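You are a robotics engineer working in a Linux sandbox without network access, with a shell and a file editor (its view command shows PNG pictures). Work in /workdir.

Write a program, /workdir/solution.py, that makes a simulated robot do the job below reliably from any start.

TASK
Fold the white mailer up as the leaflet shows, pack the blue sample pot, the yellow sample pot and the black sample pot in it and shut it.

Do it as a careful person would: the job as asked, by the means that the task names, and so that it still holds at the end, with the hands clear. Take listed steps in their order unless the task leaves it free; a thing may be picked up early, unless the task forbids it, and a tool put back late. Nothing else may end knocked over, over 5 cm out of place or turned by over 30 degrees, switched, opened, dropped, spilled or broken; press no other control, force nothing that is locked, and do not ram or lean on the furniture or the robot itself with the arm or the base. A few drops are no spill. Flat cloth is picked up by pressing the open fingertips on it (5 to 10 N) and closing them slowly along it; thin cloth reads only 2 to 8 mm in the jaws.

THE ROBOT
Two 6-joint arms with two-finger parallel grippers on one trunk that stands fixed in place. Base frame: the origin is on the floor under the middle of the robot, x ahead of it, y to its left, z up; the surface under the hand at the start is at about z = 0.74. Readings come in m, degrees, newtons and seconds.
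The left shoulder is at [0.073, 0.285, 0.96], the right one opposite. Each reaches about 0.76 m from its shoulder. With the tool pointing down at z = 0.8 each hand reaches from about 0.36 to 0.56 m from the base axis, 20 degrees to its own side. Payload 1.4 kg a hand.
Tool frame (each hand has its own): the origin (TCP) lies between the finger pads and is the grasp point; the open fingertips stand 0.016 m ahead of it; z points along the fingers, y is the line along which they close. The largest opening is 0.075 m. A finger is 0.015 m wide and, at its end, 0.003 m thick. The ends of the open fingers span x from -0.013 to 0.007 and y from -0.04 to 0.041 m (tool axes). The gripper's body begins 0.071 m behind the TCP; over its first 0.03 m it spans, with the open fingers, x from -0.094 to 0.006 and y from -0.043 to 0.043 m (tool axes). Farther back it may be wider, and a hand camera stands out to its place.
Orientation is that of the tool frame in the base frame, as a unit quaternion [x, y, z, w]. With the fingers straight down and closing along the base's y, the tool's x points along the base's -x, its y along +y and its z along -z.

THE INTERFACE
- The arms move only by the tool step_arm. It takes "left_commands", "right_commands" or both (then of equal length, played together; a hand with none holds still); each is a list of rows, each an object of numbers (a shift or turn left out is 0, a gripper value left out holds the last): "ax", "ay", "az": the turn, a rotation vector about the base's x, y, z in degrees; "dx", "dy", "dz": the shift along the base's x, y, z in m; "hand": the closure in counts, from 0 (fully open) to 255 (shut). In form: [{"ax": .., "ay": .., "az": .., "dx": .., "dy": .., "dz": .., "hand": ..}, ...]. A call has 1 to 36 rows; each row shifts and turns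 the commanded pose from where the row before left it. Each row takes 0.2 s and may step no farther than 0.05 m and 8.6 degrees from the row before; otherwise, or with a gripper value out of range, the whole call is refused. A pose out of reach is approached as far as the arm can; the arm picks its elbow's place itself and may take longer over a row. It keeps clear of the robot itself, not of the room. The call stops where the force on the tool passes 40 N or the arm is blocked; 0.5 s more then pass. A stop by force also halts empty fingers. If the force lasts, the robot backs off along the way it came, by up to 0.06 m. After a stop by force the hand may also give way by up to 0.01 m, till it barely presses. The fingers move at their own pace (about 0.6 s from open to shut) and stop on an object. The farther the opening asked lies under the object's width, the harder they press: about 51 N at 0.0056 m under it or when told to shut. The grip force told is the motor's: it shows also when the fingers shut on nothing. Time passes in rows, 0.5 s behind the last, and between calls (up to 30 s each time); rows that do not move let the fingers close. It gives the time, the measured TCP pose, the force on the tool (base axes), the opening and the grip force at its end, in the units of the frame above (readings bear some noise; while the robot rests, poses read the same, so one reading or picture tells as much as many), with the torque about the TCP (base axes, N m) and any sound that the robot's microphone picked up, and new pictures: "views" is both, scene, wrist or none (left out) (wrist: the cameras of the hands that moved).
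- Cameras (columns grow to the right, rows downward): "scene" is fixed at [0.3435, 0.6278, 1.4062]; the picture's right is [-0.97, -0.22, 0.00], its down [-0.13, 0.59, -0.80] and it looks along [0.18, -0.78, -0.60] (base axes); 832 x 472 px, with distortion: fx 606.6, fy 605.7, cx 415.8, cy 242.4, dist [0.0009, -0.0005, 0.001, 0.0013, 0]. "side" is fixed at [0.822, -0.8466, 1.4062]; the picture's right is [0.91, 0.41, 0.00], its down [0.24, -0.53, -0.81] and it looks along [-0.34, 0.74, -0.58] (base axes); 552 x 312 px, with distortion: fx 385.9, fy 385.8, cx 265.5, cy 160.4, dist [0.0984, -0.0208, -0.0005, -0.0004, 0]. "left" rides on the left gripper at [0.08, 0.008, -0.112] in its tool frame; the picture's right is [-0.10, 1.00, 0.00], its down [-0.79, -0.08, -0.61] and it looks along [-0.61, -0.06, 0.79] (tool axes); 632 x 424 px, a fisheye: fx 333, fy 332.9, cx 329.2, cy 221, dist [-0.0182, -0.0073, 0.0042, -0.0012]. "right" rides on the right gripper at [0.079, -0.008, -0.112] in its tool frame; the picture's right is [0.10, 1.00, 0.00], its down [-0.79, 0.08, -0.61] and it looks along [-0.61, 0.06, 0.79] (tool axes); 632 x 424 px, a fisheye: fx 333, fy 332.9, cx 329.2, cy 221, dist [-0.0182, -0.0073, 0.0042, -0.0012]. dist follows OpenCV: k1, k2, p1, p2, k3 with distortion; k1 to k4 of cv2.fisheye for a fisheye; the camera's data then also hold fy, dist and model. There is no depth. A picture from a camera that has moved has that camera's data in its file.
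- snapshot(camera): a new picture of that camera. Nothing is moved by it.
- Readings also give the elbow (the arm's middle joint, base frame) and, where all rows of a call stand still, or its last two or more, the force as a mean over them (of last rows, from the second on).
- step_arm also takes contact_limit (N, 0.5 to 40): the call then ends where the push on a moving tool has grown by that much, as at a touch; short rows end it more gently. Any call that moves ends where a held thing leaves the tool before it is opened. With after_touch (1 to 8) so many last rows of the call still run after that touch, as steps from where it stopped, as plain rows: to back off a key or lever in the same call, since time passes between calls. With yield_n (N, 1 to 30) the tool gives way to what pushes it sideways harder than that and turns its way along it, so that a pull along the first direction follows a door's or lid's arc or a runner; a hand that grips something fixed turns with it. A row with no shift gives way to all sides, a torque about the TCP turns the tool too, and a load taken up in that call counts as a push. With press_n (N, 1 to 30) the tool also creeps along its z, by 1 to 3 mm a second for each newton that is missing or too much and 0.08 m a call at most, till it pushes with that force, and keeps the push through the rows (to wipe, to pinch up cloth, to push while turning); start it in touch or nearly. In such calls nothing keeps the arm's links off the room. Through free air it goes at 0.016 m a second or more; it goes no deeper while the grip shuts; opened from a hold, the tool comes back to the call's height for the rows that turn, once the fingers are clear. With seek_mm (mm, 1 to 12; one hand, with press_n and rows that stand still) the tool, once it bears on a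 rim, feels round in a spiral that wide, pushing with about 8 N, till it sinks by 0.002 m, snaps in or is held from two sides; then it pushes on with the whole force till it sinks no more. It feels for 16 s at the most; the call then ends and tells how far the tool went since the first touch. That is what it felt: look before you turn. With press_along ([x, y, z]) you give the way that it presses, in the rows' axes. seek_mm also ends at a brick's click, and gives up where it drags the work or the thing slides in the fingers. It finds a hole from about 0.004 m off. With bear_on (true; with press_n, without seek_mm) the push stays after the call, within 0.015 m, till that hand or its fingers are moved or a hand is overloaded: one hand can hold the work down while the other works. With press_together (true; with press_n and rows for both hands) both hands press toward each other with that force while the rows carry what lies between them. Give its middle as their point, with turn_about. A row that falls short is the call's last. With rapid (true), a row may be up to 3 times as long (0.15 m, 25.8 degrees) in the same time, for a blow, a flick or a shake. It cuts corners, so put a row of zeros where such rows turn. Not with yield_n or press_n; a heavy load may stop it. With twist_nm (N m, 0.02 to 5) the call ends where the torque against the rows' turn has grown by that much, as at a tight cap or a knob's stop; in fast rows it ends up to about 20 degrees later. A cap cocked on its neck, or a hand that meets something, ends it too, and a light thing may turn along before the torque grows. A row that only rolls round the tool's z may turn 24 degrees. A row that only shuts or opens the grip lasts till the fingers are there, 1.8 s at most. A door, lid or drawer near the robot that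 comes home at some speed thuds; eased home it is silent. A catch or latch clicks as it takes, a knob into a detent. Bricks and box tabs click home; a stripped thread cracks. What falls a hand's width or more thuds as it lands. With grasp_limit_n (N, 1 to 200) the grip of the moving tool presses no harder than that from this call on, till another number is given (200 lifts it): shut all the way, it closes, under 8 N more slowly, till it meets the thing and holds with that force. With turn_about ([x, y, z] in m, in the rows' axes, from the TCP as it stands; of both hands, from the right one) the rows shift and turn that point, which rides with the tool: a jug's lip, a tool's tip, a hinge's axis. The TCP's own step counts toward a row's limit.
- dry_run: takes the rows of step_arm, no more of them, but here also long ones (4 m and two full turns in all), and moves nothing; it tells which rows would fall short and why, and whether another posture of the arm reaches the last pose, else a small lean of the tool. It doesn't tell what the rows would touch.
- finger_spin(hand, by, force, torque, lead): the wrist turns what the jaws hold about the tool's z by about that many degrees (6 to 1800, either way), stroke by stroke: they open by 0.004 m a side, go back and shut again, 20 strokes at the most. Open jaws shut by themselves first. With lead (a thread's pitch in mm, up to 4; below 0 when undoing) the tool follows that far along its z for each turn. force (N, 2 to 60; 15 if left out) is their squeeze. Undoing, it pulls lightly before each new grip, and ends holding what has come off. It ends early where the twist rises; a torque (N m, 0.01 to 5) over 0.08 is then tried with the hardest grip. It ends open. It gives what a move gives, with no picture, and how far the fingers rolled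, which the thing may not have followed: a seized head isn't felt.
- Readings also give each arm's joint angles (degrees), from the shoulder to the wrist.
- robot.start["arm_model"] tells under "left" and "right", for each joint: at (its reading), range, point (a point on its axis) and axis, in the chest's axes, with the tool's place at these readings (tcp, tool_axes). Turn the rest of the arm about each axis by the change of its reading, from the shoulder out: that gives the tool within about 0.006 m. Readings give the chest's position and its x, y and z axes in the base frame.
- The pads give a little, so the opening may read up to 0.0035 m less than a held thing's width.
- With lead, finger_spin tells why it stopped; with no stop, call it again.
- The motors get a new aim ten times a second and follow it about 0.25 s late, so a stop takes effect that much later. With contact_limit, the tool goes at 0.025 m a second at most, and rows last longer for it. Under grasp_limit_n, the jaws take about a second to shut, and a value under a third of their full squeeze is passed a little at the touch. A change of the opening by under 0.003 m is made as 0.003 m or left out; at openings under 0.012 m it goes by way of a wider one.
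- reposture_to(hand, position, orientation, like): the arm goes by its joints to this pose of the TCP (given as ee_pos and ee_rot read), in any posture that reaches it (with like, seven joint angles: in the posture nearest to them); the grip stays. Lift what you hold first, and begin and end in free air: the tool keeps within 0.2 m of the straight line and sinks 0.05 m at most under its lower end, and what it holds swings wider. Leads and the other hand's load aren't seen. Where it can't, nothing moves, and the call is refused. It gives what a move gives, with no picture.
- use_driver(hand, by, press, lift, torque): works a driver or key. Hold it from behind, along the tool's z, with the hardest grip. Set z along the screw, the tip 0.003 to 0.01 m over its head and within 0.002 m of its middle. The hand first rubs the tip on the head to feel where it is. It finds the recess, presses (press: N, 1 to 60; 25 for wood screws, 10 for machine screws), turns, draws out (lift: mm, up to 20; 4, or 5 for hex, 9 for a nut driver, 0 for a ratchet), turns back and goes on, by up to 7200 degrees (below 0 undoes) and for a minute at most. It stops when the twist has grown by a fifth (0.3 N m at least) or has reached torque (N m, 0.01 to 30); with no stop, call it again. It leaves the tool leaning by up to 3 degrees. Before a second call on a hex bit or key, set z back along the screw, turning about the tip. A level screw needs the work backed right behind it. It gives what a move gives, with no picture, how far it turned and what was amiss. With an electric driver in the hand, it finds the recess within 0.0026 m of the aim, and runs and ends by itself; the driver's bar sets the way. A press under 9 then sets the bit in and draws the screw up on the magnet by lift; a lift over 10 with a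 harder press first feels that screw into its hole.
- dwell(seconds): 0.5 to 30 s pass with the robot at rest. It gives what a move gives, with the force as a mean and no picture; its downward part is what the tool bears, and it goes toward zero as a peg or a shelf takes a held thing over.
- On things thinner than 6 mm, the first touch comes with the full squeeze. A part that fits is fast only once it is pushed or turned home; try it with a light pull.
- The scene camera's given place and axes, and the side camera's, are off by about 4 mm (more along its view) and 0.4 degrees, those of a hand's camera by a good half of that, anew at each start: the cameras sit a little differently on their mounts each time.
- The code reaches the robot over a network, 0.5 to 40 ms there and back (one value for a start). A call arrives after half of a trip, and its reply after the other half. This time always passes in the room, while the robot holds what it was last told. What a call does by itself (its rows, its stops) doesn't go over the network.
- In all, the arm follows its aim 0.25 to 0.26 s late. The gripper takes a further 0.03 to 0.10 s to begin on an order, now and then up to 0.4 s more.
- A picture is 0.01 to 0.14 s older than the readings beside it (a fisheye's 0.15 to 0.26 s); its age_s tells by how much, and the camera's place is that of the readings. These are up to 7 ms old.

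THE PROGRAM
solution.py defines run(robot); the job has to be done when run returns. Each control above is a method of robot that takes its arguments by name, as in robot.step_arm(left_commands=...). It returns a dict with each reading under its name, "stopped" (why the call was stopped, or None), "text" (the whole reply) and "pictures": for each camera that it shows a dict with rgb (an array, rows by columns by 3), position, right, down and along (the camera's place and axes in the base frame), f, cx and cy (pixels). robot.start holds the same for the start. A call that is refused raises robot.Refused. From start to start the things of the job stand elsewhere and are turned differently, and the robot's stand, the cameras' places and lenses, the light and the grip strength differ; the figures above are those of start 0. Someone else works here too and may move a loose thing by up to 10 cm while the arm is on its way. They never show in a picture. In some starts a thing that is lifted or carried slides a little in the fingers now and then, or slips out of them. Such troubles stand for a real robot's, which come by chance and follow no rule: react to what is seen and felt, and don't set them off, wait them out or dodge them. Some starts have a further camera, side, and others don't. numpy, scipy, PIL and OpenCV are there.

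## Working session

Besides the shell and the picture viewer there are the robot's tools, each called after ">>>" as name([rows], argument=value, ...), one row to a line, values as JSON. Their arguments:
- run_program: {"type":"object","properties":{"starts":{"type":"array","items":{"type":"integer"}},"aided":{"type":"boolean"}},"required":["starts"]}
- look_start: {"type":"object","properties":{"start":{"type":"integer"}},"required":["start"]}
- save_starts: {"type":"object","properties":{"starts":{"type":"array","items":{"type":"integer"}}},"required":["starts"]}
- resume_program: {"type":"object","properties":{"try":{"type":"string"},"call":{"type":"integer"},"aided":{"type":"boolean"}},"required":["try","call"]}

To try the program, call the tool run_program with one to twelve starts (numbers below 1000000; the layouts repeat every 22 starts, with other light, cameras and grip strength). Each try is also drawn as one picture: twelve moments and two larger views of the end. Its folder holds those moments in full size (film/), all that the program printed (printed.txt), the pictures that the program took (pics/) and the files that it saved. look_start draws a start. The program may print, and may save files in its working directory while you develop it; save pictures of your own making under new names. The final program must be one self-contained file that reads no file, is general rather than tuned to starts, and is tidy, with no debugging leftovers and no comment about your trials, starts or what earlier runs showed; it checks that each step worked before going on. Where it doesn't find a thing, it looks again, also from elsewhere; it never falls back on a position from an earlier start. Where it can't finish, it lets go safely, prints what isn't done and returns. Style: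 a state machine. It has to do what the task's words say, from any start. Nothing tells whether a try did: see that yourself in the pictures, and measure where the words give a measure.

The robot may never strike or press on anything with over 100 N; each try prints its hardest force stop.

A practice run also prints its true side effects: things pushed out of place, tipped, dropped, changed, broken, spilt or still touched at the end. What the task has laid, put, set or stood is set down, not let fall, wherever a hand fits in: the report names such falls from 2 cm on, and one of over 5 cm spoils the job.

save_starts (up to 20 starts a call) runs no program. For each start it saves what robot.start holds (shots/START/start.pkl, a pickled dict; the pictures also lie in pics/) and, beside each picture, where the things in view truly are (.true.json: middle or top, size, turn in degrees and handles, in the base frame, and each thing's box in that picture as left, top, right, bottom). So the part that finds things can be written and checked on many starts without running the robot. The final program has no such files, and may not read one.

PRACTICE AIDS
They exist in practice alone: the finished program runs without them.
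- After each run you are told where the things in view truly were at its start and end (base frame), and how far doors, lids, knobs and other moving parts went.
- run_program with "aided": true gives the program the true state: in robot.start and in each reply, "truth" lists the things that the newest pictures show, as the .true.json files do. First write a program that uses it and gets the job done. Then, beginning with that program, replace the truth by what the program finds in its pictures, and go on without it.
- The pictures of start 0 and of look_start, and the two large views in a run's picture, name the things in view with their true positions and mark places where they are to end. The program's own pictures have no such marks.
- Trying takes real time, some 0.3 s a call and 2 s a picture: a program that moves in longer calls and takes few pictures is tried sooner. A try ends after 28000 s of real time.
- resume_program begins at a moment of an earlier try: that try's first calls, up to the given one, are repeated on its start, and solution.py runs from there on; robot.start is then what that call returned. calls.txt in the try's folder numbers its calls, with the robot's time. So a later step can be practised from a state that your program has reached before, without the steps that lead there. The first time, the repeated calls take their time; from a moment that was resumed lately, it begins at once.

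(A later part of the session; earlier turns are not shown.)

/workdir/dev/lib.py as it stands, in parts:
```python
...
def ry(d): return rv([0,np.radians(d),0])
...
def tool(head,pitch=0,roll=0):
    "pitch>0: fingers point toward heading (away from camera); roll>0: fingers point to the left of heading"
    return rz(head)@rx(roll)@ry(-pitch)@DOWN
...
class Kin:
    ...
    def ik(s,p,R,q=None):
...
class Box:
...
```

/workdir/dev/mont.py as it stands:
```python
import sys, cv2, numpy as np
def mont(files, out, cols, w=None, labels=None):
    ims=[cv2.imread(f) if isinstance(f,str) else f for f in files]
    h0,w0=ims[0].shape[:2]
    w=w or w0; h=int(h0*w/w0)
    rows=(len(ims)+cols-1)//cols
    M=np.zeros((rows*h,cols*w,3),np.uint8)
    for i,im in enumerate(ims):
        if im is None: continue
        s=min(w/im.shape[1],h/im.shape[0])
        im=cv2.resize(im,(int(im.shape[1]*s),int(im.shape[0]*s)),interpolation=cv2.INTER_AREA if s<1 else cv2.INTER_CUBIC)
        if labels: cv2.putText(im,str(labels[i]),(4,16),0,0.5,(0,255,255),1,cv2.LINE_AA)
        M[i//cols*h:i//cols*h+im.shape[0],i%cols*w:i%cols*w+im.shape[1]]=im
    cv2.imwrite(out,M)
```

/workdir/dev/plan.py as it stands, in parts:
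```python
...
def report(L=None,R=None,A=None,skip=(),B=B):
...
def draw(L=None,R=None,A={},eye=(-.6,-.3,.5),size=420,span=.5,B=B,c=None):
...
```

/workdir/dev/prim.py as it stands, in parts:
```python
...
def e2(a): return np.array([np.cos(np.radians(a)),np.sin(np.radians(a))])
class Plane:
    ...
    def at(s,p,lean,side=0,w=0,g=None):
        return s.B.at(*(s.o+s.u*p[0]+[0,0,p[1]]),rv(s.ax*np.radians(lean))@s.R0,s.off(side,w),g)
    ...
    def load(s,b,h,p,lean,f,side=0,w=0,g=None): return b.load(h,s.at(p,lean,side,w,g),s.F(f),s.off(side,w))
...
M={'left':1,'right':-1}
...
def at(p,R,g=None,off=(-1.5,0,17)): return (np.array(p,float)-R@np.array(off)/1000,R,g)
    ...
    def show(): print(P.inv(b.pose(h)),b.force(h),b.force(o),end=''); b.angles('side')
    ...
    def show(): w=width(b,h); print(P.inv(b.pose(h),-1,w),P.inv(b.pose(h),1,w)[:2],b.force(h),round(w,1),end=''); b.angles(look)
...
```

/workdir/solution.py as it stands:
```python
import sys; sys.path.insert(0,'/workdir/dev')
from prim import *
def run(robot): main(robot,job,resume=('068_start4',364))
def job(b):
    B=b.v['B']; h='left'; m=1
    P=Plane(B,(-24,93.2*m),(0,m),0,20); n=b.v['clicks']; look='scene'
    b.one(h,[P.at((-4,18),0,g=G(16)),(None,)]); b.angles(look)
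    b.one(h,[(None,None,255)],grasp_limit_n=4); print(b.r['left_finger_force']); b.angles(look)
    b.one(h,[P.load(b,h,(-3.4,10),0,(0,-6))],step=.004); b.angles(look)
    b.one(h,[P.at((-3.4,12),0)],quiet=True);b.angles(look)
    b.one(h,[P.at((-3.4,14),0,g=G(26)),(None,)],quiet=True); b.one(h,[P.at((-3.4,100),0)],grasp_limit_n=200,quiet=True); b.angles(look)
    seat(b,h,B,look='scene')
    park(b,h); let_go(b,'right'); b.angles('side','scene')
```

```bash
cd /workdir; cat dev/mv.py dev/fit.py dev/box.py dev/plan.py dev/fake.py dev/v.py dev/top.py; ls runs | tail -5; ls runs/073_start4 runs/073_start4/pics | head -50
```

```text
from lib import *
from fit import samples,fit,camT
def wait(b,s):
    b.note(); b.r=b.robot.dwell(seconds=s); b.n+=1
def hold(b,h,n=14,rows=8,d=(0,0,-1)):
    b.note(); b.r=b.robot.step_arm(**{h+'_commands':[{} for _ in range(rows)]},press_n=n,press_along=list(d),bear_on=True); b.n+=1
    b.cmd[h]=b.reading(h); print(f'#{b.n} hold',h,b.pose(h)[0],b.force(h),b.r['stopped'])
def learn(b,h,B):
    P,N=samples(); wait(b,.5); c=b.snap(h); p,R=b.view(h,c); Q=B.R@rz(-90)
    if b.robot.__class__.__name__=='Fake': return
    wide=np.trace(b.kin[h].C[:6,:6])>.0022
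    p1,R1,n,e,_=fit(c,P,N,Q.T@(p-B.p),Q.T@R,ranges=(45,30,30,20,20,12,6,3,3) if wide else (20,12,6,3,3))
    cp,cR=camT(c); dR=Q@R1@cR.T; t=b.reading(h)[0]; y=0
    if n>100 and e<.5: y=b.kin[h].learn(b.q(h),b.lag(h),np.r_[B.p+Q@p1+dR@(t-cp)-t,logR(dR)])
    print('learn',h,n,round(e,2),(y*np.array([1e3,1e3,1e3,57,57,57])).round(1))
CAL=[(-20,70,110,40,5,0),(-90,40,70,90,25,-15),(-100,0,90,10,10,20),(-20,-10,60,115,25,-15),(40,30,70,60,30,0),(100,110,60,20,25,-20),(110,100,90,100,10,-25),(0,190,50,90,20,0),(-60,150,100,70,-15,10),(0,170,60,10,15,20),(30,80,60,125,15,-20),(-60,80,70,-15,0,0)]
def calibrate(b,B):
    b.go(left=[([0.27,0.38,0.93],tool(0))],right=[([0.27,-0.38,0.93],tool(0))],quiet=True)
    for h,m in(('right',1),('left',-1)):
        for k,(X,Y,Z,hd,pi,ro) in enumerate(CAL):
            w=B.at(X,-m*Y,Z,tool(m*hd,pi,m*ro),g=255*(k%2)); q,e,mg=b.kin[h].ik(*w[:2])
            if e>1e-4 or mg<5: print('skip',h,k); continue
            b.one(h,[w],quiet=True); learn(b,h,B)
        b.one(h,[([0.3,-m*.35,0.9],tool(0))],quiet=True)
def drag(b,B,T,pts=((0,120),(0,-120)),N=5):
    R={'left':tool(-45,10),'right':tool(45,10)}; P=dict(zip(H2,pts))
    def at(C,h,Z): return Box(*(C.p+C.R@np.r_[P[h],0]/1000)[:2],-90).at(0,0,Z,R[h],g=255)
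    b.go(**{h:[at(B,h,70),at(B,h,15)] for h in H2},quiet=True)
    b.go(**{h:[at(B,h,3),b.load(h,at(B,h,3),[0,0,-N])] for h in H2},step=.005)
    p0={h:b.pose(h)[0]-at(B,h,3)[0] for h in H2}; a=logR(T.R@B.R.T)[2]; y0=np.degrees(np.arctan2(B.R[1,0],B.R[0,0]))-90
    Cs=[Box(*(B.p+(T.p-B.p)*t)[:2],y0+np.degrees(a)*t) for t in np.linspace(0,1,8)[1:]]
    b.go(**{h:[b.load(h,at(C,h,3),[0,0,-N]) for C in Cs] for h in H2},step=.01)
    for k in range(2):
        e={h:(at(T,h,3)[0]+p0[h]-b.pose(h)[0])*[1,1,0] for h in H2}; print(e)
        b.go(**{h:[(b.aim(h)[0]+e[h],)] for h in H2},step=.005)
    b.go(**{h:[b.pose(h),at(T,h,20),at(T,h,70)] for h in H2},step=.015)
def fake(b): return b.robot.__class__.__name__=='Fake'
def found(b):
    T=[]
    if fake(b): b.n+=2; b.robot.n+=2; return b.v['B']
    for c in('scene','side'): b.snap(c); T+=b.truth
    B=b.v['B']=true_box(T); print('box',B.p,np.degrees(np.arctan2(B.R[1,0],B.R[0,0])).round(1)); return B
def tip(pose,off=(-1.5,0,17)): return pose[0]+pose[1]@np.array(off)/1000
def servo(b,ways,holds={},gain=.7,lim=.04,quiet=False,step=.015):
    "one call per waypoint; the fingertip's error is fed back"
    bias=b.v.setdefault('bias',{h:np.zeros(3) for h in H2}); n=max(map(len,ways.values()))
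    for i in range(n):
        W={h:w[min(i,len(w)-1)] for h,w in ways.items()}; C=dict(W)
        for h,(w,F) in holds.items(): W[h]=w; C[h]=b.load(h,w,F)
        if b.go(**{h:[(c[0]+bias[h],)+tuple(c[1:])] for h,c in C.items()},quiet=quiet or i<n-1,step=step): return True
        for h in W:
            bias[h]+=gain*(tip(W[h])-tip(b.pose(h)))*[1,1,h not in holds]; bias[h]*=min(1,lim/(np.linalg.norm(bias[h])+1e-9))
import sys,pickle; sys.path.insert(0,'/workdir/dev')
from lib import *
from scipy.ndimage import map_coordinates, gaussian_filter
from scipy.optimize import least_squares
HALF=np.array([(10,-124.3),(90,-124.3),(90,-122.5),(122,-120.3),(146,-107.7),(146,-68.5),(142,-64.8),(142,-63),(156,-63),(156,-59.2),(223,-56.3),(223,-44),(226,-43),(226,-38),(226,-32),(226,-27),(226,-22),(223,-21),(223,21),(226,22),(226,27),(226,32),(226,38),(226,43),(223,44),(223,56.3),(156,59.2),(156,63),(142,63),(142,64.8),(146,68.5),(146,107.7),(122,120.4),(90,122.7),(82,127),(90,129),(100,134),(108,140),(117,150),(126,164),(134.6,178),(134.6,218.7),(82,237.5),(82,244),(76.7,244),(76.7,280),(75,289),(70,296),(63,300),(56,300.7),(0,300.7)])/1000
def samples(half=HALF,ds=0.004):
    P=[];N=[]
    for a,b in zip(half[:-1],half[1:]):
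        L=np.linalg.norm(b-a)
        if L<0.009: continue
        t=(b-a)/L
        for s in np.arange(0.003,L-0.002,ds):
            for m in(1,-1): P.append((a+t*s)*[m,1]); N.append(np.array([t[1],-t[0]])*[m,1])
    P=np.c_[P,np.full(len(P),.003)];N=np.c_[N,np.zeros(len(N))]
    return P,N
def camT(c):
    R=Rot.from_matrix(np.array([c['right'],c['down'],c['along']]).T).as_matrix(); return np.array(c['position'],float),R
def withT(c,p,R): return dict(c,position=p,right=R[:,0],down=R[:,1],along=R[:,2])
def fit(c,P,N,p,R,ranges=(45,30,20,12,6,3,3),dbg=False):
    rgb=c['rgb'].astype(float); g=gaussian_filter(rgb[...,0],0.7); H,W=g.shape
    hi=np.percentile(g,90); dark=gaussian_filter(rgb.max(-1),1)<0.3*hi
    dark=cv2.dilate(cv2.morphologyEx(dark.astype(np.uint8),cv2.MORPH_OPEN,np.ones((9,9))),np.ones((7,7)))>0
    for it,rg in enumerate(ranges):
        cc=withT(c,p,R); q=project(cc,P); T=np.cross([0,0,1],N); t=project(cc,P+T*1e-3)-q; n=np.c_[t[:,1],-t[:,0]]; n/=np.linalg.norm(n,axis=1)[:,None]
        n*=np.sign(((project(cc,P+N*1e-3)-q)*n).sum(1))[:,None]
        s=np.arange(-rg-3,rg+3.01,.5); X=q[:,None]+s[None,:,None]*n[:,None]
        v=map_coordinates(g,[X[...,1],X[...,0]],order=1,cval=np.nan); dk=map_coordinates(dark.astype(np.uint8),[X[...,1],X[...,0]],order=0,cval=1)
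        d=v[:,4:-8]-v[:,8:-4]; d[~np.isfinite(d)|(dk[:,6:-6]>0)|(v[:,:-12]<.55*hi)]=0; s2=s[6:-6]
        k=np.argmax(d*(1-.3*np.abs(s2)/rg),1); i=np.arange(len(k)); ok=(d[i,k]>.1*hi)&(k>0)&(k<len(s2)-1)&((P-p)@R[:,2]>0.02)
        k=np.clip(k,1,len(s2)-2); a,b,e=d[i,k-1],d[i,k],d[i,k+1]; off=s2[k]+.25*np.clip((a-e)/(a-2*b+e-1e-9),-1,1)
        m=q+off[:,None]*n
        def res(x):
            r=((project(withT(c,p+x[:3],rv(x[3:])@R),P[ok])-m[ok])*n[ok]).sum(1)
            return np.r_[r,x[:3]*(1500 if it<2 else 30)]
        x=least_squares(res,np.zeros(6),loss='cauchy',f_scale=max(rg/4,.5),x_scale=.01).x; r=res(x)[:-3]
        p=p+x[:3];R=rv(x[3:])@R
    return p,R,ok.sum(),np.median(np.abs(r)),(ok,m,n)
def boxT(x,y,yaw): return np.array([x,y,.74]),rz(yaw)
if __name__=='__main__':
    P,N=samples(); out={}
    for run,B in(('004_start2',boxT(.3222,.0644,-86.8)),('004_start24',boxT(.3222,.0646,-86.8))):
        S=pickle.load(open(f'runs/{run}/shots.pkl','rb')); acc=[]
        for s in S[:32]:
            c=s['pic']; p,R=camT(c); p,R=B[1].T@(p-B[0]),B[1].T@R
            p1,R1,n,e,_=fit(c,P,N,p,R); s['fit']=(p1,R1,n,e)
        pickle.dump(S,open(f'runs/{run}/fit.pkl','wb'))
"the mailer as hinged panels; X to the lid, Y left, mm"
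from lib import *
EAR=[(64.8,90),(122.6,90),(120.4,122),(107.7,146),(68.5,146),(64.8,142)]
WING=[(127,82),(237.5,82),(218.7,134.6),(178,134.6),(150,117),(140,108),(134,100),(129,90)]
rect=lambda x0,x1,y0,y1:[(x0,y0),(x1,y0),(x1,y1),(x0,y1)]
PAN={'base':(None,None,None,rect(-61.5,61.5,-93.2,93.2)),
 'fw':('base',(-61.5,0),(0,1),rect(-124.3,-61.5,-90,90)),'bw':('base',(61.5,0),(0,-1),rect(61.5,124.5,-90,90)),
 'l':('bw',(124.5,0),(0,-1),rect(124.5,244,-82,82)),
 'tf':('l',(244,0),(0,-1),[(244,-76.7),(280,-76.7),(296,-70),(300.7,-56),(300.7,56),(296,70),(280,76.7),(244,76.7)])}
for s,m in(('l',1),('r',-1)):
    M=lambda P,k=1:[(k*x,m*y) for x,y in P]
    PAN[s+'fe']=('fw',(0,90*m),(m,0),M(EAR,-1)); PAN[s+'be']=('bw',(0,90*m),(m,0),M(EAR)); PAN[s+'lw']=('l',(0,82*m),(m,0),M(WING))
    PAN[s+'ow']=('base',(0,93.2*m),(m,0),M(rect(-63,63,93.2,156.2))); PAN[s+'wt']=(s+'ow',(0,156.2*m),(m,0),M(rect(-59.2,59.2,156.2,163.1)))
    PAN[s+'iw']=(s+'wt',(0,163.1*m),(m,0),M([(-59.2,163.1),(59.2,163.1),(56.3,223),(43,226),(-43,226),(-56.3,223)]))
def frames(A):
    T={}
    for k,(par,c,ax,_) in PAN.items():
        if par is None: T[k]=(np.eye(3),np.zeros(3)); continue
        R,t=T[par]; c=np.r_[c,1.5]; Q=rv(np.r_[ax,0]*np.radians(A.get(k,0))); T[k]=(R@Q,t+R@(c-Q@c))
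    return T
def pt(A,k,x,y,z=1.5):
    R,t=frames(A)[k]; return R@[x,y,z]+t
def panels(A,B):
    T=frames(A); return {k:(np.array([(x,y,z) for z in(0,3) for x,y in P[3]])@T[k][0].T+T[k][1])@B.R.T/1000+B.p for k,P in PAN.items()}
import sys; sys.path.insert(0,'/workdir/dev')
from shape import *
from box import *
import itertools
st=pickle.load(open('/workdir/shots/4/start.pkl','rb')); K={h:Kin(st,h) for h in H2}
B=Box(.432,0,-90)
BODY=[boxv((-.2,.13),(-.42,.42),(.82,.92))]
def body(h,way,w=0):
    "pieces, joint margin"
    q,e,m=K[h].ik(*way[:2]); return arm(K[h],q,w/1000,h),(m if e<1e-4 else -e*1000)
def fin(R,w,side):
    "offset of the pad tip of the finger that lies toward side (box axes)"
    return (-3,np.sign(R[:,1]@side)*w/2,16)
def report(L=None,R=None,A=None,skip=(),B=B):
    out=[];S={}
    for h,x in zip(H2,(L,R)):
        if x is None: continue
        S[h],m=body(h,*x); o=f'{h[0]}: j{m:.0f} body{dist(S[h][:13],BODY)[0]*1000:.0f} tab{min(p[:,2].min() for p in S[h][8:])*1000-740:.0f}'
        if A is not None:
            d={k:dist(S[h],[P],.012) for k,P in panels(A,B).items() if k not in skip}; o+=' '+' '.join(f'{k}:{v[0]*1000:.0f}/{v[1]}' for k,v in d.items() if v[1] is not None)
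        out.append(o)
    if len(S)==2: d=dist(*S.values()); out.append(f'hh{d[0]*1000:.0f} {d[1:]}')
    return ' | '.join(out)
def draw(L=None,R=None,A={},eye=(-.6,-.3,.5),size=420,span=.5,B=B,c=None):
    e=np.array(eye,float); e/=np.linalg.norm(e); r=np.cross([0,0,1],e) if abs(e[2])<.999 else np.array([0,-1.,0]); r/=np.linalg.norm(r); u=np.cross(e,r); c=B.p+[0,0,.06] if c is None else c
    items=[(P,(235,235,235) if k!='base' else (200,220,235)) for k,P in panels(A,B).items()]
    for h,x,col in zip(H2,(L,R),((220,140,90),(90,140,230))):
        if x is not None: items+=[(P,col) for P in body(h,*x)[0][:15]]
    im=np.full((size,size,3),(90,130,90),np.uint8); zb=np.full((size,size),-9.); yy,xx=np.mgrid[:size,:size]; k=size/span
    for P,col in items:
        Q=np.c_[(P-c)@r*k+size/2,size/2-(P-c)@u*k,(P-c)@e*k]; H=ConvexHull(Q,qhull_options='QJ')
        for s,eq in zip(H.simplices,H.equations):
            if eq[2]<=1e-3: continue
            m=np.zeros((size,size),np.uint8); cv2.fillConvexPoly(m,(Q[s,:2]*16).astype(np.int32),1,8,4); i=np.nonzero(m)
            z=np.clip(-(eq[0]*i[1]+eq[1]*i[0]+eq[3])/eq[2],Q[s,2].min(),Q[s,2].max())/k; ok=z>zb[i]; i=(i[0][ok],i[1][ok]); zb[i]=z[ok]; im[i]=np.array(col)*(.62+.38*(eq[:3]@[.35,-.6,.72]))
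    return im
def show(ims,c=4):
    ims=list(ims)+[0*ims[0]]*(-len(ims)%c); cv2.imwrite('/workdir/dev/m2.png',np.vstack([np.hstack(ims[i:i+c]) for i in range(0,len(ims),c)]))
"offline reach check of solution.py: fake.py START"
import sys; sys.path.insert(0,'/workdir/dev')
from lib import *
from shape import *
BODY=[boxv((-.2,.13),(-.42,.42),(.82,.92))]
import lib, json, glob, runpy
class Fake:
    Refused=ValueError
    def __init__(s,i):
        s.start=pickle.load(open(f'/workdir/shots/{i}/start.pkl','rb')); T={}
        for f in glob.glob(f'/workdir/shots/{i}/pics/*.true.json'):
            for t in json.load(open(f))['things']: T[t['name']]=t
        s.start['truth']=list(T.values()); s.r=dict(s.start); s.k={h:Kin(s.start,h) for h in('left','right')}; s.n=0; s.low=99
    def sync(s,b):
        for h in s.k:
            p,R=b.cmd[h]; s.r[h+'_ee_pos']=p; s.r[h+'_ee_rot']=Rot.from_matrix(R).as_quat(); s.r[h+'_joint angles']=np.insert(np.degrees(s.k[h].ik(p,R)[0]),2,0)
    def step_arm(s,**kw):
        s.n+=1; r=s.r=dict(s.r,stopped=None,text=''); bad={}
        P={h:[np.array(r[h+'_ee_pos']),Rot.from_quat(r[h+'_ee_rot']).as_matrix(),np.radians(np.array(r[h+'_joint angles'])[J])] for h in s.k}
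        n=max(len(kw.get(h+'_commands',[])) for h in s.k)
        def low(k,v,lim,*a):
            if v<lim and v<bad.get(k,(99,))[0]: bad[k]=(round(v),)+a
        for i in range(n):
            for h in s.k:
                rows=kw.get(h+'_commands')
                if not rows: continue
                row=rows[i]; p,R,q=P[h]; p=p+[row.get(k,0) for k in('dx','dy','dz')]; R=rv(np.radians([row.get(k,0) for k in('ax','ay','az')]))@R
                if 'hand' in row: r[h+'_gripper_width']=.075*(1-row['hand']/255)
                q,e,m=s.k[h].ik(p,R,q); P[h]=[p,R,q]; low('reach '+h,m-e*1000,3,i,np.degrees(q).round(),p.round(3))
            if i%2==(n-1)%2:
                S={h:arm(s.k[h],P[h][2],r[h+'_gripper_width'],h) for h in s.k}
                for h in S: low('body '+h,dist(S[h][:13],BODY,.02)[0]*1000,10,i)
                d=dist(*S.values(),.02); low('hh',d[0]*1000,10,i,d[1:])
        for h in s.k:
            p,R,q=P[h]; r[h+'_ee_pos']=p; r[h+'_ee_rot']=Rot.from_matrix(R).as_quat(); r[h+'_joint angles']=np.insert(np.degrees(q),2,0)
        if bad: print(f'#{s.n}/{n}',bad,file=sys.stderr)
        return r
    def snapshot(s,camera): s.n+=1; return s.start
    def dwell(s,seconds): s.n+=1; return s.r
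os.makedirs('/tmp/fake',exist_ok=True); os.chdir('/tmp/fake')
F=Fake(int(sys.argv[1])); init=Bot.__init__
def init2(s,robot,resume=None):
    init(s,robot,resume); F.n=s.n; F.sync(s); s.r=F.r
Bot.__init__=init2
runpy.run_path('/workdir/solution.py')['run'](F)
L=open('log.txt').read()
print('calls',F.n,L[L.index('Traceback'):] if 'Traceback' in L else 'ok')
#!/usr/bin/env python3
"view: v.py [run] cam:n ... -> dev/m1.png"
import sys,glob,pickle; sys.path.insert(0,'/workdir/dev')
from mont import *
import argparse
a=argparse.ArgumentParser(); a.add_argument('-r',default=''); a.add_argument('-c',type=int,default=3); a.add_argument('-w',type=int,default=500); a.add_argument('-s',default=''); a.add_argument('-k',default=''); a.add_argument('-z',type=float,default=.2);a.add_argument('-q',action='store_true'); a=a.parse_args()
run=sorted(glob.glob(f'/workdir/runs/{a.r}*'))[-1]; print(run)
if not a.q: print(open(run+'/log.txt').read())
S=pickle.load(open(run+'/shots.pkl','rb'))
if a.k: S=[s for s in S if s['cam'] in a.k.split(',')]
if a.s: S=eval('S['+a.s+']') if ':' in a.s else [s for s in S if s['n'] in eval('['+a.s+']')]
from lib import project
ims=[]
for s in S:
    im=s['pic']['rgb'][...,::-1].copy()
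    if s['cam'] in('scene','side') and a.z:
        c=[t['centre'] for t in (s.get('truth') or []) if t['name']=='white mailer']; c=np.array(c[0] if c else s.get('centre',[.4,0,.74]))+[0,0,.05]
        q=project(s['pic'],c); r=a.z*s['pic']['f']/np.linalg.norm(c-s['pic']['position'])
        k=a.w/(2*r); im=cv2.warpAffine(im,np.array([[k,0,a.w/2-k*q[0]],[0,k,a.w*.375-k*q[1]]]),(a.w,int(a.w*.75)),flags=cv2.INTER_CUBIC)
    ims.append(im)
import os
if not ims and os.path.exists('/workdir/dev/m1.png'): os.remove('/workdir/dev/m1.png')
if ims: mont(ims,'/workdir/dev/m1.png',min(a.c,len(ims)),a.w,[f"{s['n']} {s['cam']}" for s in S])
import sys; sys.path.insert(0,'/workdir/dev')
from lib import *
from mont import *
def top(c,x0=.1,x1=1.0,y0=-.6,y1=.6,s=.004,z=.74):
    X,Y=np.meshgrid(np.arange(x1,x0,-s),np.arange(y1,y0,-s),indexing='ij'); P=np.stack([X,Y,0*X+z],-1)
    q=project(c,P).astype(np.float32); im=cv2.remap(c['rgb'],q[...,0],q[...,1],cv2.INTER_LINEAR); im[(P-c['position'])@np.array(c['along'])<.02]=0
    return im[...,::-1].copy()
if __name__=='__main__':
    ims=[]
    for i in range(22):
        st=pickle.load(open(f'/workdir/shots/{i}/start.pkl','rb')); im=top(st['pictures']['scene'])
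        for x in(.2,.4,.7): cv2.line(im,(0,int((1-x)/.004)),(300,int((1-x)/.004)),(0,0,255),1)
        cv2.line(im,(150,0),(150,225),(0,0,255),1); ims.append(im)
    mont(ims,'/workdir/dev/m1.png',5,300,list(range(22)))
069_start4
070_start4
071_start4
072_start4
073_start4
runs/073_start4:
calls.txt
film
film.png
log.txt
pics
printed.txt
rec.pkl
shots.pkl
solution.py
state.pkl

runs/073_start4/pics:
419_scene.json
419_scene.png
421_scene.json
421_scene.png
423_scene.json
423_scene.png
425_scene.json
425_scene.png
427_scene.json
427_scene.png
430_scene.json
430_scene.png
433_scene.json
433_scene.png
435_scene.json
435_scene.png
439_side.json
439_side.png
440_scene.json
440_scene.png
```

View /workdir/dev/leaf.png

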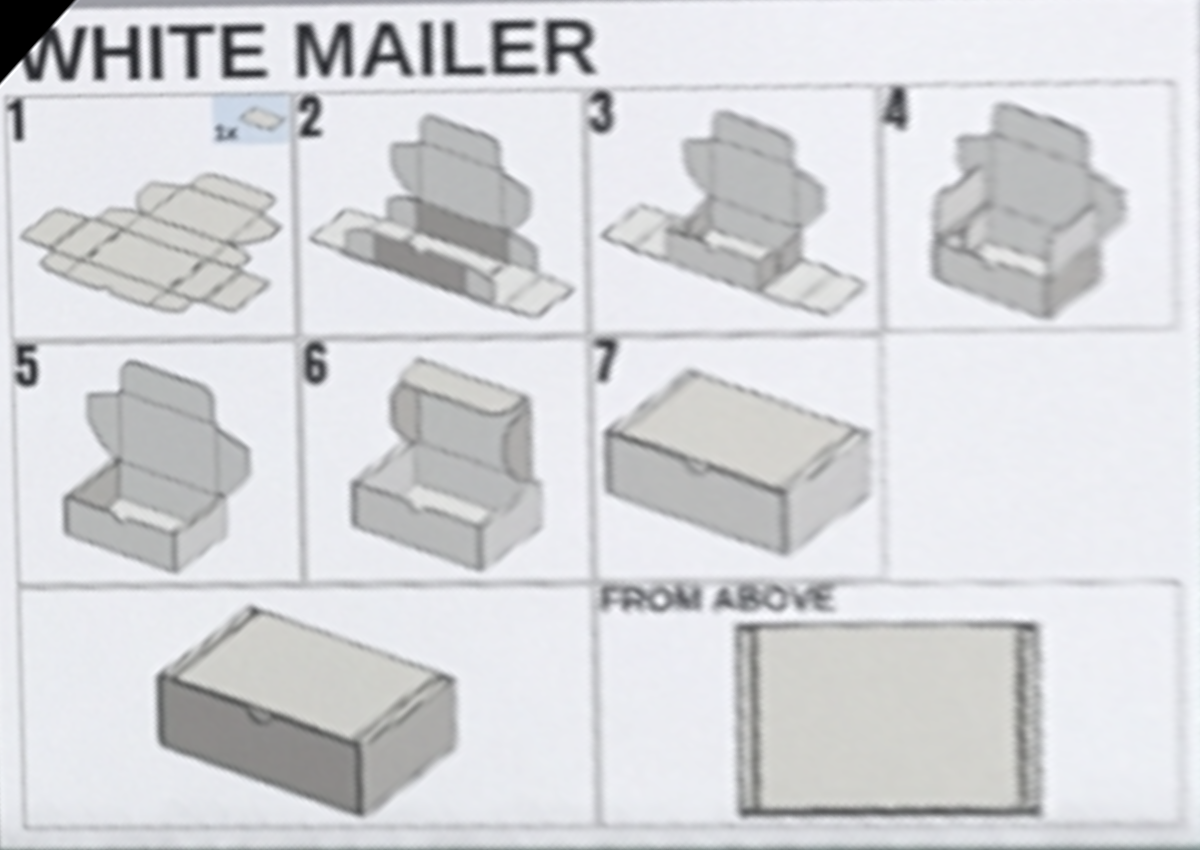

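```bash
cd /workdir; python3 dev/v.py -c 2 -w 600 -s="-2:"; cat dev/shape.py; python3 - <<'E'
import pickle
S=pickle.load(open('/workdir/runs/073_start4/shots.pkl','rb'))
for t in S[-1]['truth']+S[-2]['truth']:
    if 'lid' in t['name'] or 'tuck' in t['name'] or t['name']=='white mailer' or 'pot' in t['name']: print(t)
E
```

```text
/workdir/runs/073_start4
#365 l (-17 88 21) e=(5 -1 1) F=(0 -0 -0) w=16.6
  #366 box ([0.382, 0.026, 0.741], -88.0, 0) {'fw': 90, 'liw': 109, 'low': 90, 'lwt': 70, 'riw': 95, 'row': 90, 'rwt': 86}
#367 l (-16 89 22) e=(6 -1 2) F=(0 1 1) w=10.4
4.6
  #368 box ([0.382, 0.026, 0.741], -88.0, 0) {'fw': 90, 'liw': 110, 'low': 90, 'lwt': 69, 'riw': 95, 'row': 90, 'rwt': 86}
#369 l (-17 90 16) e=(19 -9 16) F=(-0 1 7) w=8.9
  #370 box ([0.382, 0.026, 0.741], -88.0, 0) {'fw': 90, 'liw': 102, 'low': 90, 'lwt': 78, 'riw': 95, 'row': 90, 'rwt': 86}
  #372 box ([0.382, 0.026, 0.742], -88.0, 0) {'fw': 90, 'liw': 102, 'low': 90, 'lwt': 78, 'riw': 95, 'row': 90, 'rwt': 86}
  #375 box ([0.382, 0.026, 0.741], -88.0, 0) {'bw': 87, 'liw': 101, 'low': 90, 'lwt': 78, 'riw': 95, 'row': 90, 'rwt': 86}
#377 l (-20 84 66) e=(26 -21 30) F=(-2 2 14) w=0.0 heard: click, click
  #378 box ([0.382, 0.026, 0.741], -88.0, 0) {'bw': 89, 'liw': 92, 'low': 90, 'lwt': 88, 'riw': 95, 'row': 90, 'rwt': 86}
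  #380 box ([0.382, 0.026, 0.741], -88.0, 0) {'bw': 89, 'liw': 93, 'low': 90, 'lwt': 87, 'riw': 95, 'row': 90, 'rwt': 86}
  #385 box ([0.382, 0.026, 0.741], -88.0, 0) {'liw': 93, 'low': 90, 'lwt': 87, 'riw': 94, 'row': 90, 'rwt': 85}

"convex pieces of the arm, for offline planning"
import numpy as np
from scipy.spatial import ConvexHull, cKDTree
from lib import *
def boxv(x,y,z): return np.array([(a,b,c) for a in x for b in y for c in z],float)
def cyl(a,b,r,n=12):
    a,b=np.array(a,float),np.array(b,float); d=(b-a)/np.linalg.norm(b-a); u=np.cross(d,[.3,.5,.8]); u/=np.linalg.norm(u); v=np.cross(d,u)
    t=np.arange(n)*2*np.pi/n; ring=r*(np.outer(np.cos(t),u)+np.outer(np.sin(t),v)); return np.vstack([a+ring,b+ring])
SEC=[(17,-7,4,2.5),(-8,-27,5,6.5),(-40,-55,6,20),(-50,-72,6,24),(-58,-94,6,24),(-70,-94,6,24)]
def hand(w,side):
    out=[]
    for s in(1,-1):
        S=[boxv((x0,x1),(s*w*500,s*(w*500+t)),(z,)) for z,x0,x1,t in SEC]
        out+=[np.vstack(S[:2]),np.vstack(S[1:3]),np.vstack(S[2:4]),np.vstack(S[3:])]
    cy=8 if side=='left' else -8
    out+=[boxv((-94,6),(-43,43),(-100,-70)),cyl((-42.6,0,-100),(-42.6,0,-200),29),boxv((-15,80),(-5,5),(-126,-116)),boxv((-12,12),(-12,12),(-12,12))@ry(-38).T+(89,cy,-121)]
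    return [o/1000 for o in out]
def arm(K,q,w,side):
    p,R,P,A=K.fk(q,True); out=[o@R.T+p for o in hand(w,side)]
    c=p+R@[-.0426,0,-.168]; d=P[4]-c; d=A[4]*np.sign(d@A[4])
    out+=[cyl(c+d*.035,c+d*.098,.033),cyl(P[3]-A[3]*.036,P[3]+A[3]*.036,.034),cyl(P[3],c+d*.02,.025)]
    f=P[3]-P[2]; f/=np.linalg.norm(f); up=np.cross(A[2],f); up*=np.sign(up[2])
    out+=[cyl(P[2]+up*.058,P[3],.032),cyl(P[1],P[2],.036),cyl(P[2]-A[2]*.045,P[2]+A[2]*.045,.045)]
    return out
def gjk(A,B):
    "distance of two convex vertex sets (Frank-Wolfe with exact simplex solve)"
    from scipy.optimize import nnls
    v=A.mean(0)-B.mean(0); W=[]
    for it in range(25):
        w=A[np.argmin(A@v)]-B[np.argmax(B@v)]
        if W and v@v-v@w<1e-8: break
        W.append(w); M=np.array(W); l,_=nnls(np.vstack([M.T,np.ones(len(W))]),np.array([0,0,0,1.])); l/=l.sum(); v=l@M; W=[x for x,k in zip(W,l) if k>0]
        if v@v<1e-10: return 0.
    return np.linalg.norm(v)
def dist(As,Bs,far=.06):
    ca=np.array([a.mean(0) for a in As]); cb=np.array([a.mean(0) for a in Bs]); ra=np.array([np.linalg.norm(a-c,axis=1).max() for a,c in zip(As,ca)]); rb=np.array([np.linalg.norm(a-c,axis=1).max() for a,c in zip(Bs,cb)])
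    L=np.linalg.norm(ca[:,None]-cb[None],axis=-1)-ra[:,None]-rb[None]; best=(far,None,None)
    for k in np.argsort(L.ravel()):
        i,j=divmod(k,len(Bs))
        if L[i,j]>best[0]: break
        d=gjk(As[i],Bs[j])
        if d<best[0]: best=(d,int(i),int(j))
        if d==0: break
    return best
{'name': 'white mailer', 'centre': [0.382, 0.026, 0.741], 'size': [0.186, 0.123, 0.003], 'yaw': -88.0, 'tilt': 0, 'foot_top_z': [0.74, 0.743]}
{'name': 'blue sample pot', 'centre': [0.575, 0.373, 0.752], 'size': [0.043, 0.043, 0.024], 'yaw': 164.0, 'tilt': 0, 'foot_top_z': [0.74, 0.764]}
{'name': 'yellow sample pot', 'centre': [0.455, -0.353, 0.752], 'size': [0.043, 0.043, 0.024], 'yaw': 140.0, 'tilt': 0, 'foot_top_z': [0.74, 0.764]}
{'name': 'black sample pot', 'centre': [0.363, -0.425, 0.752], 'size': [0.043, 0.043, 0.024], 'yaw': 110.0, 'tilt': 0, 'foot_top_z': [0.74, 0.764]}
{'name': 'white mailer left lid wing', 'centre': [0.443, 0.133, 0.865], 'handles': [[0.442, 0.156, 0.878]], 'moves': 'turns', 'axis': [0.04, 0.0, 1.0], 'pivot': [0.444, 0.11, 0.863], 'now': 1.1, 'shut_open': [90.0, 0.0]}
{'name': 'white mailer right lid wing', 'centre': [0.45, -0.077, 0.865], 'handles': [[0.451, -0.1, 0.878]], 'moves': 'turns', 'axis': [-0.04, 0.0, -1.0], 'pivot': [0.45, -0.054, 0.863], 'now': 1.2, 'shut_open': [90.0, 0.0]}
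{'name': 'white mailer', 'centre': [0.382, 0.026, 0.741], 'size': [0.186, 0.123, 0.003], 'yaw': -88.0, 'tilt': 0, 'foot_top_z': [0.74, 0.743]}
{'name': 'blue sample pot', 'centre': [0.575, 0.373, 0.752], 'size': [0.043, 0.043, 0.024], 'yaw': 164.0, 'tilt': 0, 'foot_top_z': [0.74, 0.764]}
{'name': 'yellow sample pot', 'centre': [0.455, -0.353, 0.752], 'size': [0.043, 0.043, 0.024], 'yaw': 140.0, 'tilt': 0, 'foot_top_z': [0.74, 0.764]}
{'name': 'black sample pot', 'centre': [0.363, -0.425, 0.752], 'size': [0.043, 0.043, 0.024], 'yaw': 110.0, 'tilt': 0, 'foot_top_z': [0.74, 0.764]}
{'name': 'white mailer left lid wing', 'centre': [0.443, 0.133, 0.865], 'handles': [[0.442, 0.156, 0.878]], 'moves': 'turns', 'axis': [0.04, 0.0, 1.0], 'pivot': [0.444, 0.11, 0.863], 'now': 1.1, 'shut_open': [90.0, 0.0]}
{'name': 'white mailer right lid wing', 'centre': [0.45, -0.077, 0.865], 'handles': [[0.451, -0.1, 0.878]], 'moves': 'turns', 'axis': [-0.04, 0.0, -1.0], 'pivot': [0.45, -0.054, 0.863], 'now': 1.2, 'shut_open': [90.0, 0.0]}
```

View /workdir/dev/m1.png

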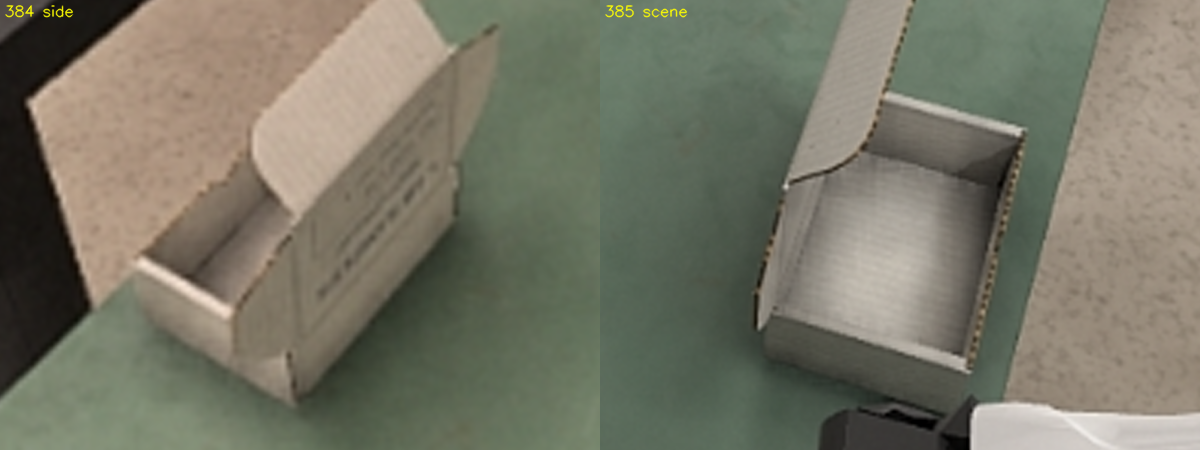

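```bash
cd /workdir; for r in 046 048 050 052 058 060 062 064 066 068; do echo "== $r"; tail -n +3 runs/${r}_start*/solution.py; done
```

```text
== 046
def run(robot): main(robot,job,resume=('045_start4',90))
def job(b):
    B=place(b,Box(.40,-.09,0)); park(b,'left')
    h='right'; pl=lambda p:Plane(B,(-61.5,35),(-1,0),-90,p)
    pinch_up(b,h,pl(0),62.8); b.angles(h); B=found(b); P=pl(20)
    take(b,h,P,62.8,20); b.angles(h); stroke(b,h,P,46,95,47,12); b.angles(h); let(b,h,P,95,47,50); a=now(b.angles(h),'fw'); B=found(b); P=pl(20)
    b.one(h,[P.at(arc(a,47),90-a),P.at(arc(a,20),90-a)+(.01,),P.at(arc(a,20),90-a,g=255),(None,),(None,)]); b.angles(h)
    stroke(b,h,P,a,138,20,6,7); b.angles(h); wait(b,20); b.angles(h); let(b,h,P,138,20,80); b.one(h,[P.at(arc(80,110),10)]); b.angles(h,'side')
== 048
def run(robot): main(robot,job,resume=('046_start4',116))
def job(b):
    B=b.v['B']
    h='right'; pl=lambda p:Plane(B,(-61.5,35),(-1,0),-90,p)
    pinch_up(b,h,pl,62.8); a=now(b.angles(h),'fw',20); B=found(b); P=pl(20)
    r=take(b,h,P,62.8,a,20); b.angles(h); stroke(b,h,P,40,90,r,6); b.angles(h)
    stroke(b,h,pl(25),90,138,r,10,7); b.angles(h); wait(b,5); b.angles(h); let(b,h,P,138,r,80); b.one(h,[P.at(arc(80,110),10)]); b.angles(h,'side')
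    B=found(b); park(b,'right')
    h='left'; pl=lambda p:Plane(B,(244,20),(1,0),-90,p)
    pinch_up(b,h,pl,56.7,((18,0),(35,8))); a=now(b.angles(h),'tf',15); B=found(b); P=pl(15)
    r=take(b,h,P,56.7,a,15); b.angles(h); stroke(b,h,P,40,100,r,8); b.angles(h);let(b,h,P,100,r,52); b.one(h,[P.at(arc(52,110),30)]); b.angles(h,'side')
== 050
def run(robot): main(robot,job,resume=('046_start4',116))
def job(b):
    B=b.v['B']
    h='right'; pl=lambda p:Plane(B,(-61.5,35),(-1,0),-90,p)
    for k in range(2): print(pinch(b,h,pl,62.8,35,10)); b.angles(h); B=found(b)
    park(b,h)
    h='left'; pl=lambda p:Plane(B,(244,20),(1,0),-90,p)
    for k in range(2): print(pinch(b,h,pl,56.7,40,5)); b.angles(h); B=found(b)
== 052
def run(robot): main(robot,job,resume=('051_start4',161))
def job(b):
    B=b.v['B']
    fold(b,'left',lambda p:Plane(B,(244,20),(1,0),-90,p),56.7,27,100,15,52); park(b,'left'); B=found(b)
    fold(b,'right',lambda p:Plane(B,(-61.5,35),(-1,0),-90,p),62.8,21,143,20,84,20); B=found(b)
    tow(b,'right',B,Box(.38,-.075,-87),-61.5,-70,tool(-90,0)); park(b,'right'); B=found(b); b.angles('side')
== 058
def run(robot): main(robot,job,resume=('057_start4',377))
def job(b):
    B=found(b); h='right'; P=Plane(B,(-28,-93.2),(0,-1),0,18)
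    def show(): w=width(b,h); print(P.inv(b.pose(h),-1,w),P.inv(b.pose(h),1,w)[:2],b.force(h),round(w,1),[k for k in b.r if 'sound' in k],end=''); b.angles('side')
    b.one('left',[b.load('left',b.pose('left'),[0,0,-10])])
    for w in(20,14,9):
        b.one(h,[P.load(b,h,(1.5,22),0,(0,-2),1,w,G(w)),(None,)],step=.006); show()
    grip(b,h,30); show()
    b.one(h,[P.load(b,h,(-3.4,14),0,(0,-14))],step=.005); show()
    b.one(h,[P.at((-3.4,20),0)],step=.005); show()
    b.one(h,[P.at((-10,25),0,g=G(30)),(None,),(None,)]); show()
== 060
def run(robot): main(robot,job,resume=('059_start4',406))
def job(b):
    B=b.v['B']; h='right'; P=Plane(B,(-28,-93.2),(0,-1),0,18); b.v['keys']='bw fw row rwt riw low lwt liw'.split()
    b.one(h,[P.at((-3.4,100),0)],quiet=True); park(b,h)
    p,R=b.pose('left'); b.one('left',[(p,R,G(30)),(None,),(p-.075*R[:,2],R)],quiet=True); park(b,'left'); B=found(b); b.angles('side')
    w=hold_wall(b,'right',B); B=found(b)
    print(roll(b,'left',B,look='scene')); park(b,'left'); b.one(h,[w(28,G(30)),(None,),w(28,out=80)]); park(b,h); b.angles('side','scene')
== 062
def run(robot): main(robot,job,resume=('052_start4',195))
def job(b):
    for h,y in(('right',.09),('left',0)):
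        m=M[h]
        pl=lambda B,p:Plane(B,(88,90*m),(0,m),0,p)
        a=lift(b,h,pl,56,h[0]+'be') or 20; B=b.v['B']
        fold(b,h,lambda p:pl(B,p),56,a,143,23,80,6); B=found(b)
        front_ear(b,h,B,Box(.38,y,-90)); B=found(b)
    park(b); B=found(b); b.angles('side','scene')
    back_wall(b,B); found(b)
    B=b.v['B']; b.v['keys']='bw fw row rwt riw low lwt liw'.split()
    print(roll(b,'right',B)); park(b,'right'); let_go(b,'left'); B=found(b)
    w=hold_wall(b,'right',B); B=found(b)
    print(roll(b,'left',B,look='scene')); park(b,'left'); let_go(b,'right'); b.angles('side','scene')
== 064
def run(robot): main(robot,job,resume=('062_start4',234))
def job(b):
    B=b.v['B']; b.v['keys']='bw fw row rwt riw low lwt liw'.split(); T=Box(.38,.09,-90); o='left'
    side_flap(b,'right',B); park(b,'right')
    b.one(o,[wall(T,o,38)],step=.015,quiet=True); b.one(o,[(None,None,G(30)),(None,),wall(T,o,100)],quiet=True); b.v['B']=T; found(b)
    for h,y in(('left',0),):
        m=M[h]
        pl=lambda B,p:Plane(B,(88,90*m),(0,m),0,p)
        a=lift(b,h,pl,56,h[0]+'be') or 20; B=b.v['B']
        fold(b,h,lambda p:pl(B,p),56,a,143,23,80,6); B=found(b)
        front_ear(b,h,B,Box(.38,y,-90)); B=found(b)
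    park(b); B=found(b); b.angles('side','scene')
    back_wall(b,b.v['B'],N=10); B=found(b)
    roll(b,'right',B); park(b,'right'); let_go(b,'left'); B=found(b)
    w=hold_wall(b,'right',B,N=9); B=found(b)
    roll(b,'left',B,look='scene'); park(b,'left'); let_go(b,'right'); b.angles('side','scene')
== 066
def run(robot): main(robot,job,resume=('064_start4',330))
def job(b):
    B=b.v['B']
    roll(b,'right',B); park(b,'right'); let_go(b,'left'); B=found(b)
    w=hold_wall(b,'right',B,N=9); B=found(b)
    roll(b,'left',B,look='scene'); park(b,'left'); let_go(b,'right'); b.angles('side','scene')
== 068
def run(robot): main(robot,job,resume=('067_start4',341))
def job(b):
    B=b.v['B']
    seat(b,'right',B); park(b,'right'); let_go(b,'left'); B=found(b)
    w=hold_wall(b,'right',B,N=9); B=found(b)
    roll(b,'left',B,look='scene'); park(b,'left'); let_go(b,'right'); b.angles('side','scene')
```

```bash
cd /workdir; cat >> dev/prim.py <<'E'

class Lid(Box):
    "the box's frame, turned with the lid from upright down to phi"
    def __init__(s,B,phi): c=np.array([61.5,0,64.5])/1000; Q=ry(phi-90); s.p=B.p+B.R@(c-Q@c); s.R=B.R@Q
def wingpt(h,th,r,n=0): return np.array([61.5,82*M[h]])+(r*e2(90+th)+n*e2(th))*[1,M[h]]
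def wing_grip(L,h,th,r,g=None,s=72,pitch=60): return L.at(*wingpt(h,th,r),64.5+s+max(r-32,0)/np.tan(np.radians(pitch)),tool(-M[h]*(90-th),pitch),(-1.5,0,17),g)
def clamp(L,h,X,Y,w,g=None,s=80,pitch=68,yaw=0):
    "front fingertip at X, Y"
    R=tool(-M[h]*(90-yaw),pitch); return L.at(X,Y*M[h],64.5+s,R,(-1.5,-M[h]*w/2,17),g)
E
cd dev; cat > t.py <<'E'
from plan import *
from prim import *
B=Box(.40,0,-90); A0=dict(fw=90,bw=90,lfe=90,rfe=90,lbe=90,rbe=90,low=90,row=90,lwt=90,rwt=90,liw=90,riw=90,tf=0)
ims=[]
def go(name,L,R,A,skip=(),pic=True,eye=(-.6,-.3,.5)):
    A=dict(A0,**A); print(name,report(L,R,A,skip,B=B))
    if pic: ims.append(draw(L,R,A,B=B,span=.6,size=320,eye=eye))
Rh=(clamp(B,'right',60,60,3),3)
for tf in(0,50):
  for th in(0,60,90,115,130): go(f'grip{th}',(wing_grip(B,'left',th,32),3),Rh,dict(llw=th,tf=tf),('llw','rlw'),th in(0,115))
for phi in(90,60,38,20):
    L=Lid(B,phi); go(f'phi{phi}',(clamp(L,'left',56,55,7),7),(clamp(L,'right',56,55,7),7),dict(llw=175,rlw=175,l=90-phi),('llw','rlw','l'))
show(ims)
E
python3 t.py
```

```text
grip0 l: j29 body60 tab114  | r: j23 body60 tab97 l:0/0 tf:0/1 | hh60 (None, None)
grip60 l: j31 body60 tab114  | r: j23 body60 tab97 l:0/0 tf:0/1 | hh60 (None, None)
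grip90 l: j41 body60 tab114  | r: j23 body60 tab97 l:0/0 tf:0/1 | hh60 (None, None)
grip115 l: j31 body60 tab114  | r: j23 body60 tab97 l:0/0 tf:0/1 | hh60 (None, None)
grip130 l: j27 body60 tab114  | r: j23 body60 tab97 l:0/0 tf:0/1 | hh18 (12, 8)
grip0 l: j29 body60 tab114  | r: j23 body60 tab97 l:0/0 tf:0/1 | hh60 (None, None)
grip60 l: j31 body60 tab114  | r: j23 body60 tab97 l:0/0 tf:0/1 | hh60 (None, None)
grip90 l: j41 body60 tab114 tf:11/6 | r: j23 body60 tab97 l:0/0 tf:0/1 | hh60 (None, None)
grip115 l: j31 body60 tab114 tf:0/6 | r: j23 body60 tab97 l:0/0 tf:0/1 | hh60 (None, None)
grip130 l: j27 body60 tab114 tf:0/7 | r: j23 body60 tab97 l:0/0 tf:0/1 | hh18 (12, 8)
phi90 l: j23 body60 tab97 tf:0/1 | r: j23 body60 tab97 tf:0/5 | hh60 (None, None)
phi60 l: j31 body60 tab90 tf:0/1 | r: j31 body60 tab90 tf:0/5 | hh60 (None, None)
phi38 l: j18 body60 tab80 tf:0/1 | r: j18 body60 tab80 tf:0/5 | hh60 (None, None)
phi20 l: j-99 body60 tab14 fw:0/0 lfe:0/0 low:0/1 lwt:7/1 liw:0/0 | r: j-99 body60 tab14 fw:0/4 rfe:0/4 row:0/5 rwt:7/5 riw:0/4 | hh60 (None, None)
```

View /workdir/dev/m2.png

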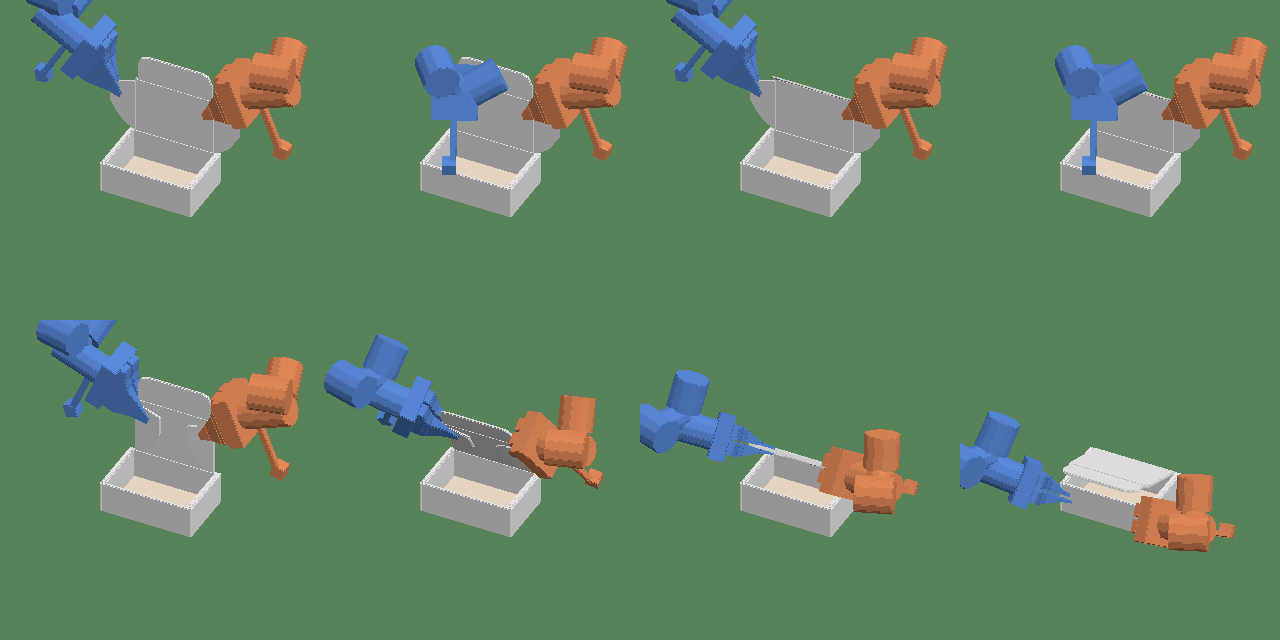

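```bash
cd /workdir/dev; cat > t.py <<'E'
from plan import *
from prim import *
print(np.degrees(K['right'].rng).T)
for x,yaw in((.38,-90),(.44,-90),(.40,-120),(.40,-60)):
  B=Box(x,0,yaw)
  for pitch in(60,70,80):
    q=None; o=[]
    for phi in(90,70,50,38,30,22,15):
        w=clamp(Lid(B,phi),'right',56,55,7,s=72,pitch=pitch); q,e,m=K['right'].ik(*w[:2],q); o.append(round(m-e*1000))
    print(x,yaw,pitch,o,np.degrees(q).round())
E
python3 t.py
```

```text
[[-148.  -88.    2.  -88.    2. -118.]
 [ 173.  118.  175.   88.  178.  118.]]
0.38 -90 60 [32, 38, 25, 17, 0, -103, -212] [ 30.  54. 172. -88.  59. -82.]
0.38 -90 70 [22, 27, 26, 12, -19, -102, -183] [ 22.  57. 165. -88.  42. -82.]
0.38 -90 80 [13, 16, 20, 3, -38, -93, -144] [ 16.  59. 156. -88.  26. -81.]
0.44 -90 60 [31, 36, 39, 30, 14, -11, -85] [ 23.  53. 150. -88.  53. -83.]
0.44 -90 70 [21, 25, 30, 24, 11, -13, -70] [ 18.  55. 145. -88.  37. -83.]
0.44 -90 80 [12, 15, 18, 17, 7, -15, -53] [ 13.  57. 139. -88.  23. -81.]
0.4 -120 60 [39, 27, 18, 12, -9, -78, -141] [ 57.  54. 161. -88. 116. -73.]
0.4 -120 70 [31, 21, 10, -37, -104, -177, -246] [ 50.  56. 174. -88. 100. -75.]
0.4 -120 80 [20, 8, -57, -139, -202, -256, -299] [ 42.  61. 175. -88.  82. -76.]
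0.4 -60 60 [-100, 1, -11, -12, -7, 2, 7] [  12.   46.  134.  -56.   13. -111.]
0.4 -60 70 [-68, -281, -287, -296, -305, -315, -326] [   9.  118.    2.   88.    6. -118.]
0.4 -60 80 [-62, -85, -172, -238, -279, -318, -353] [  11.   63.   82.   88.    5. -118.]
```

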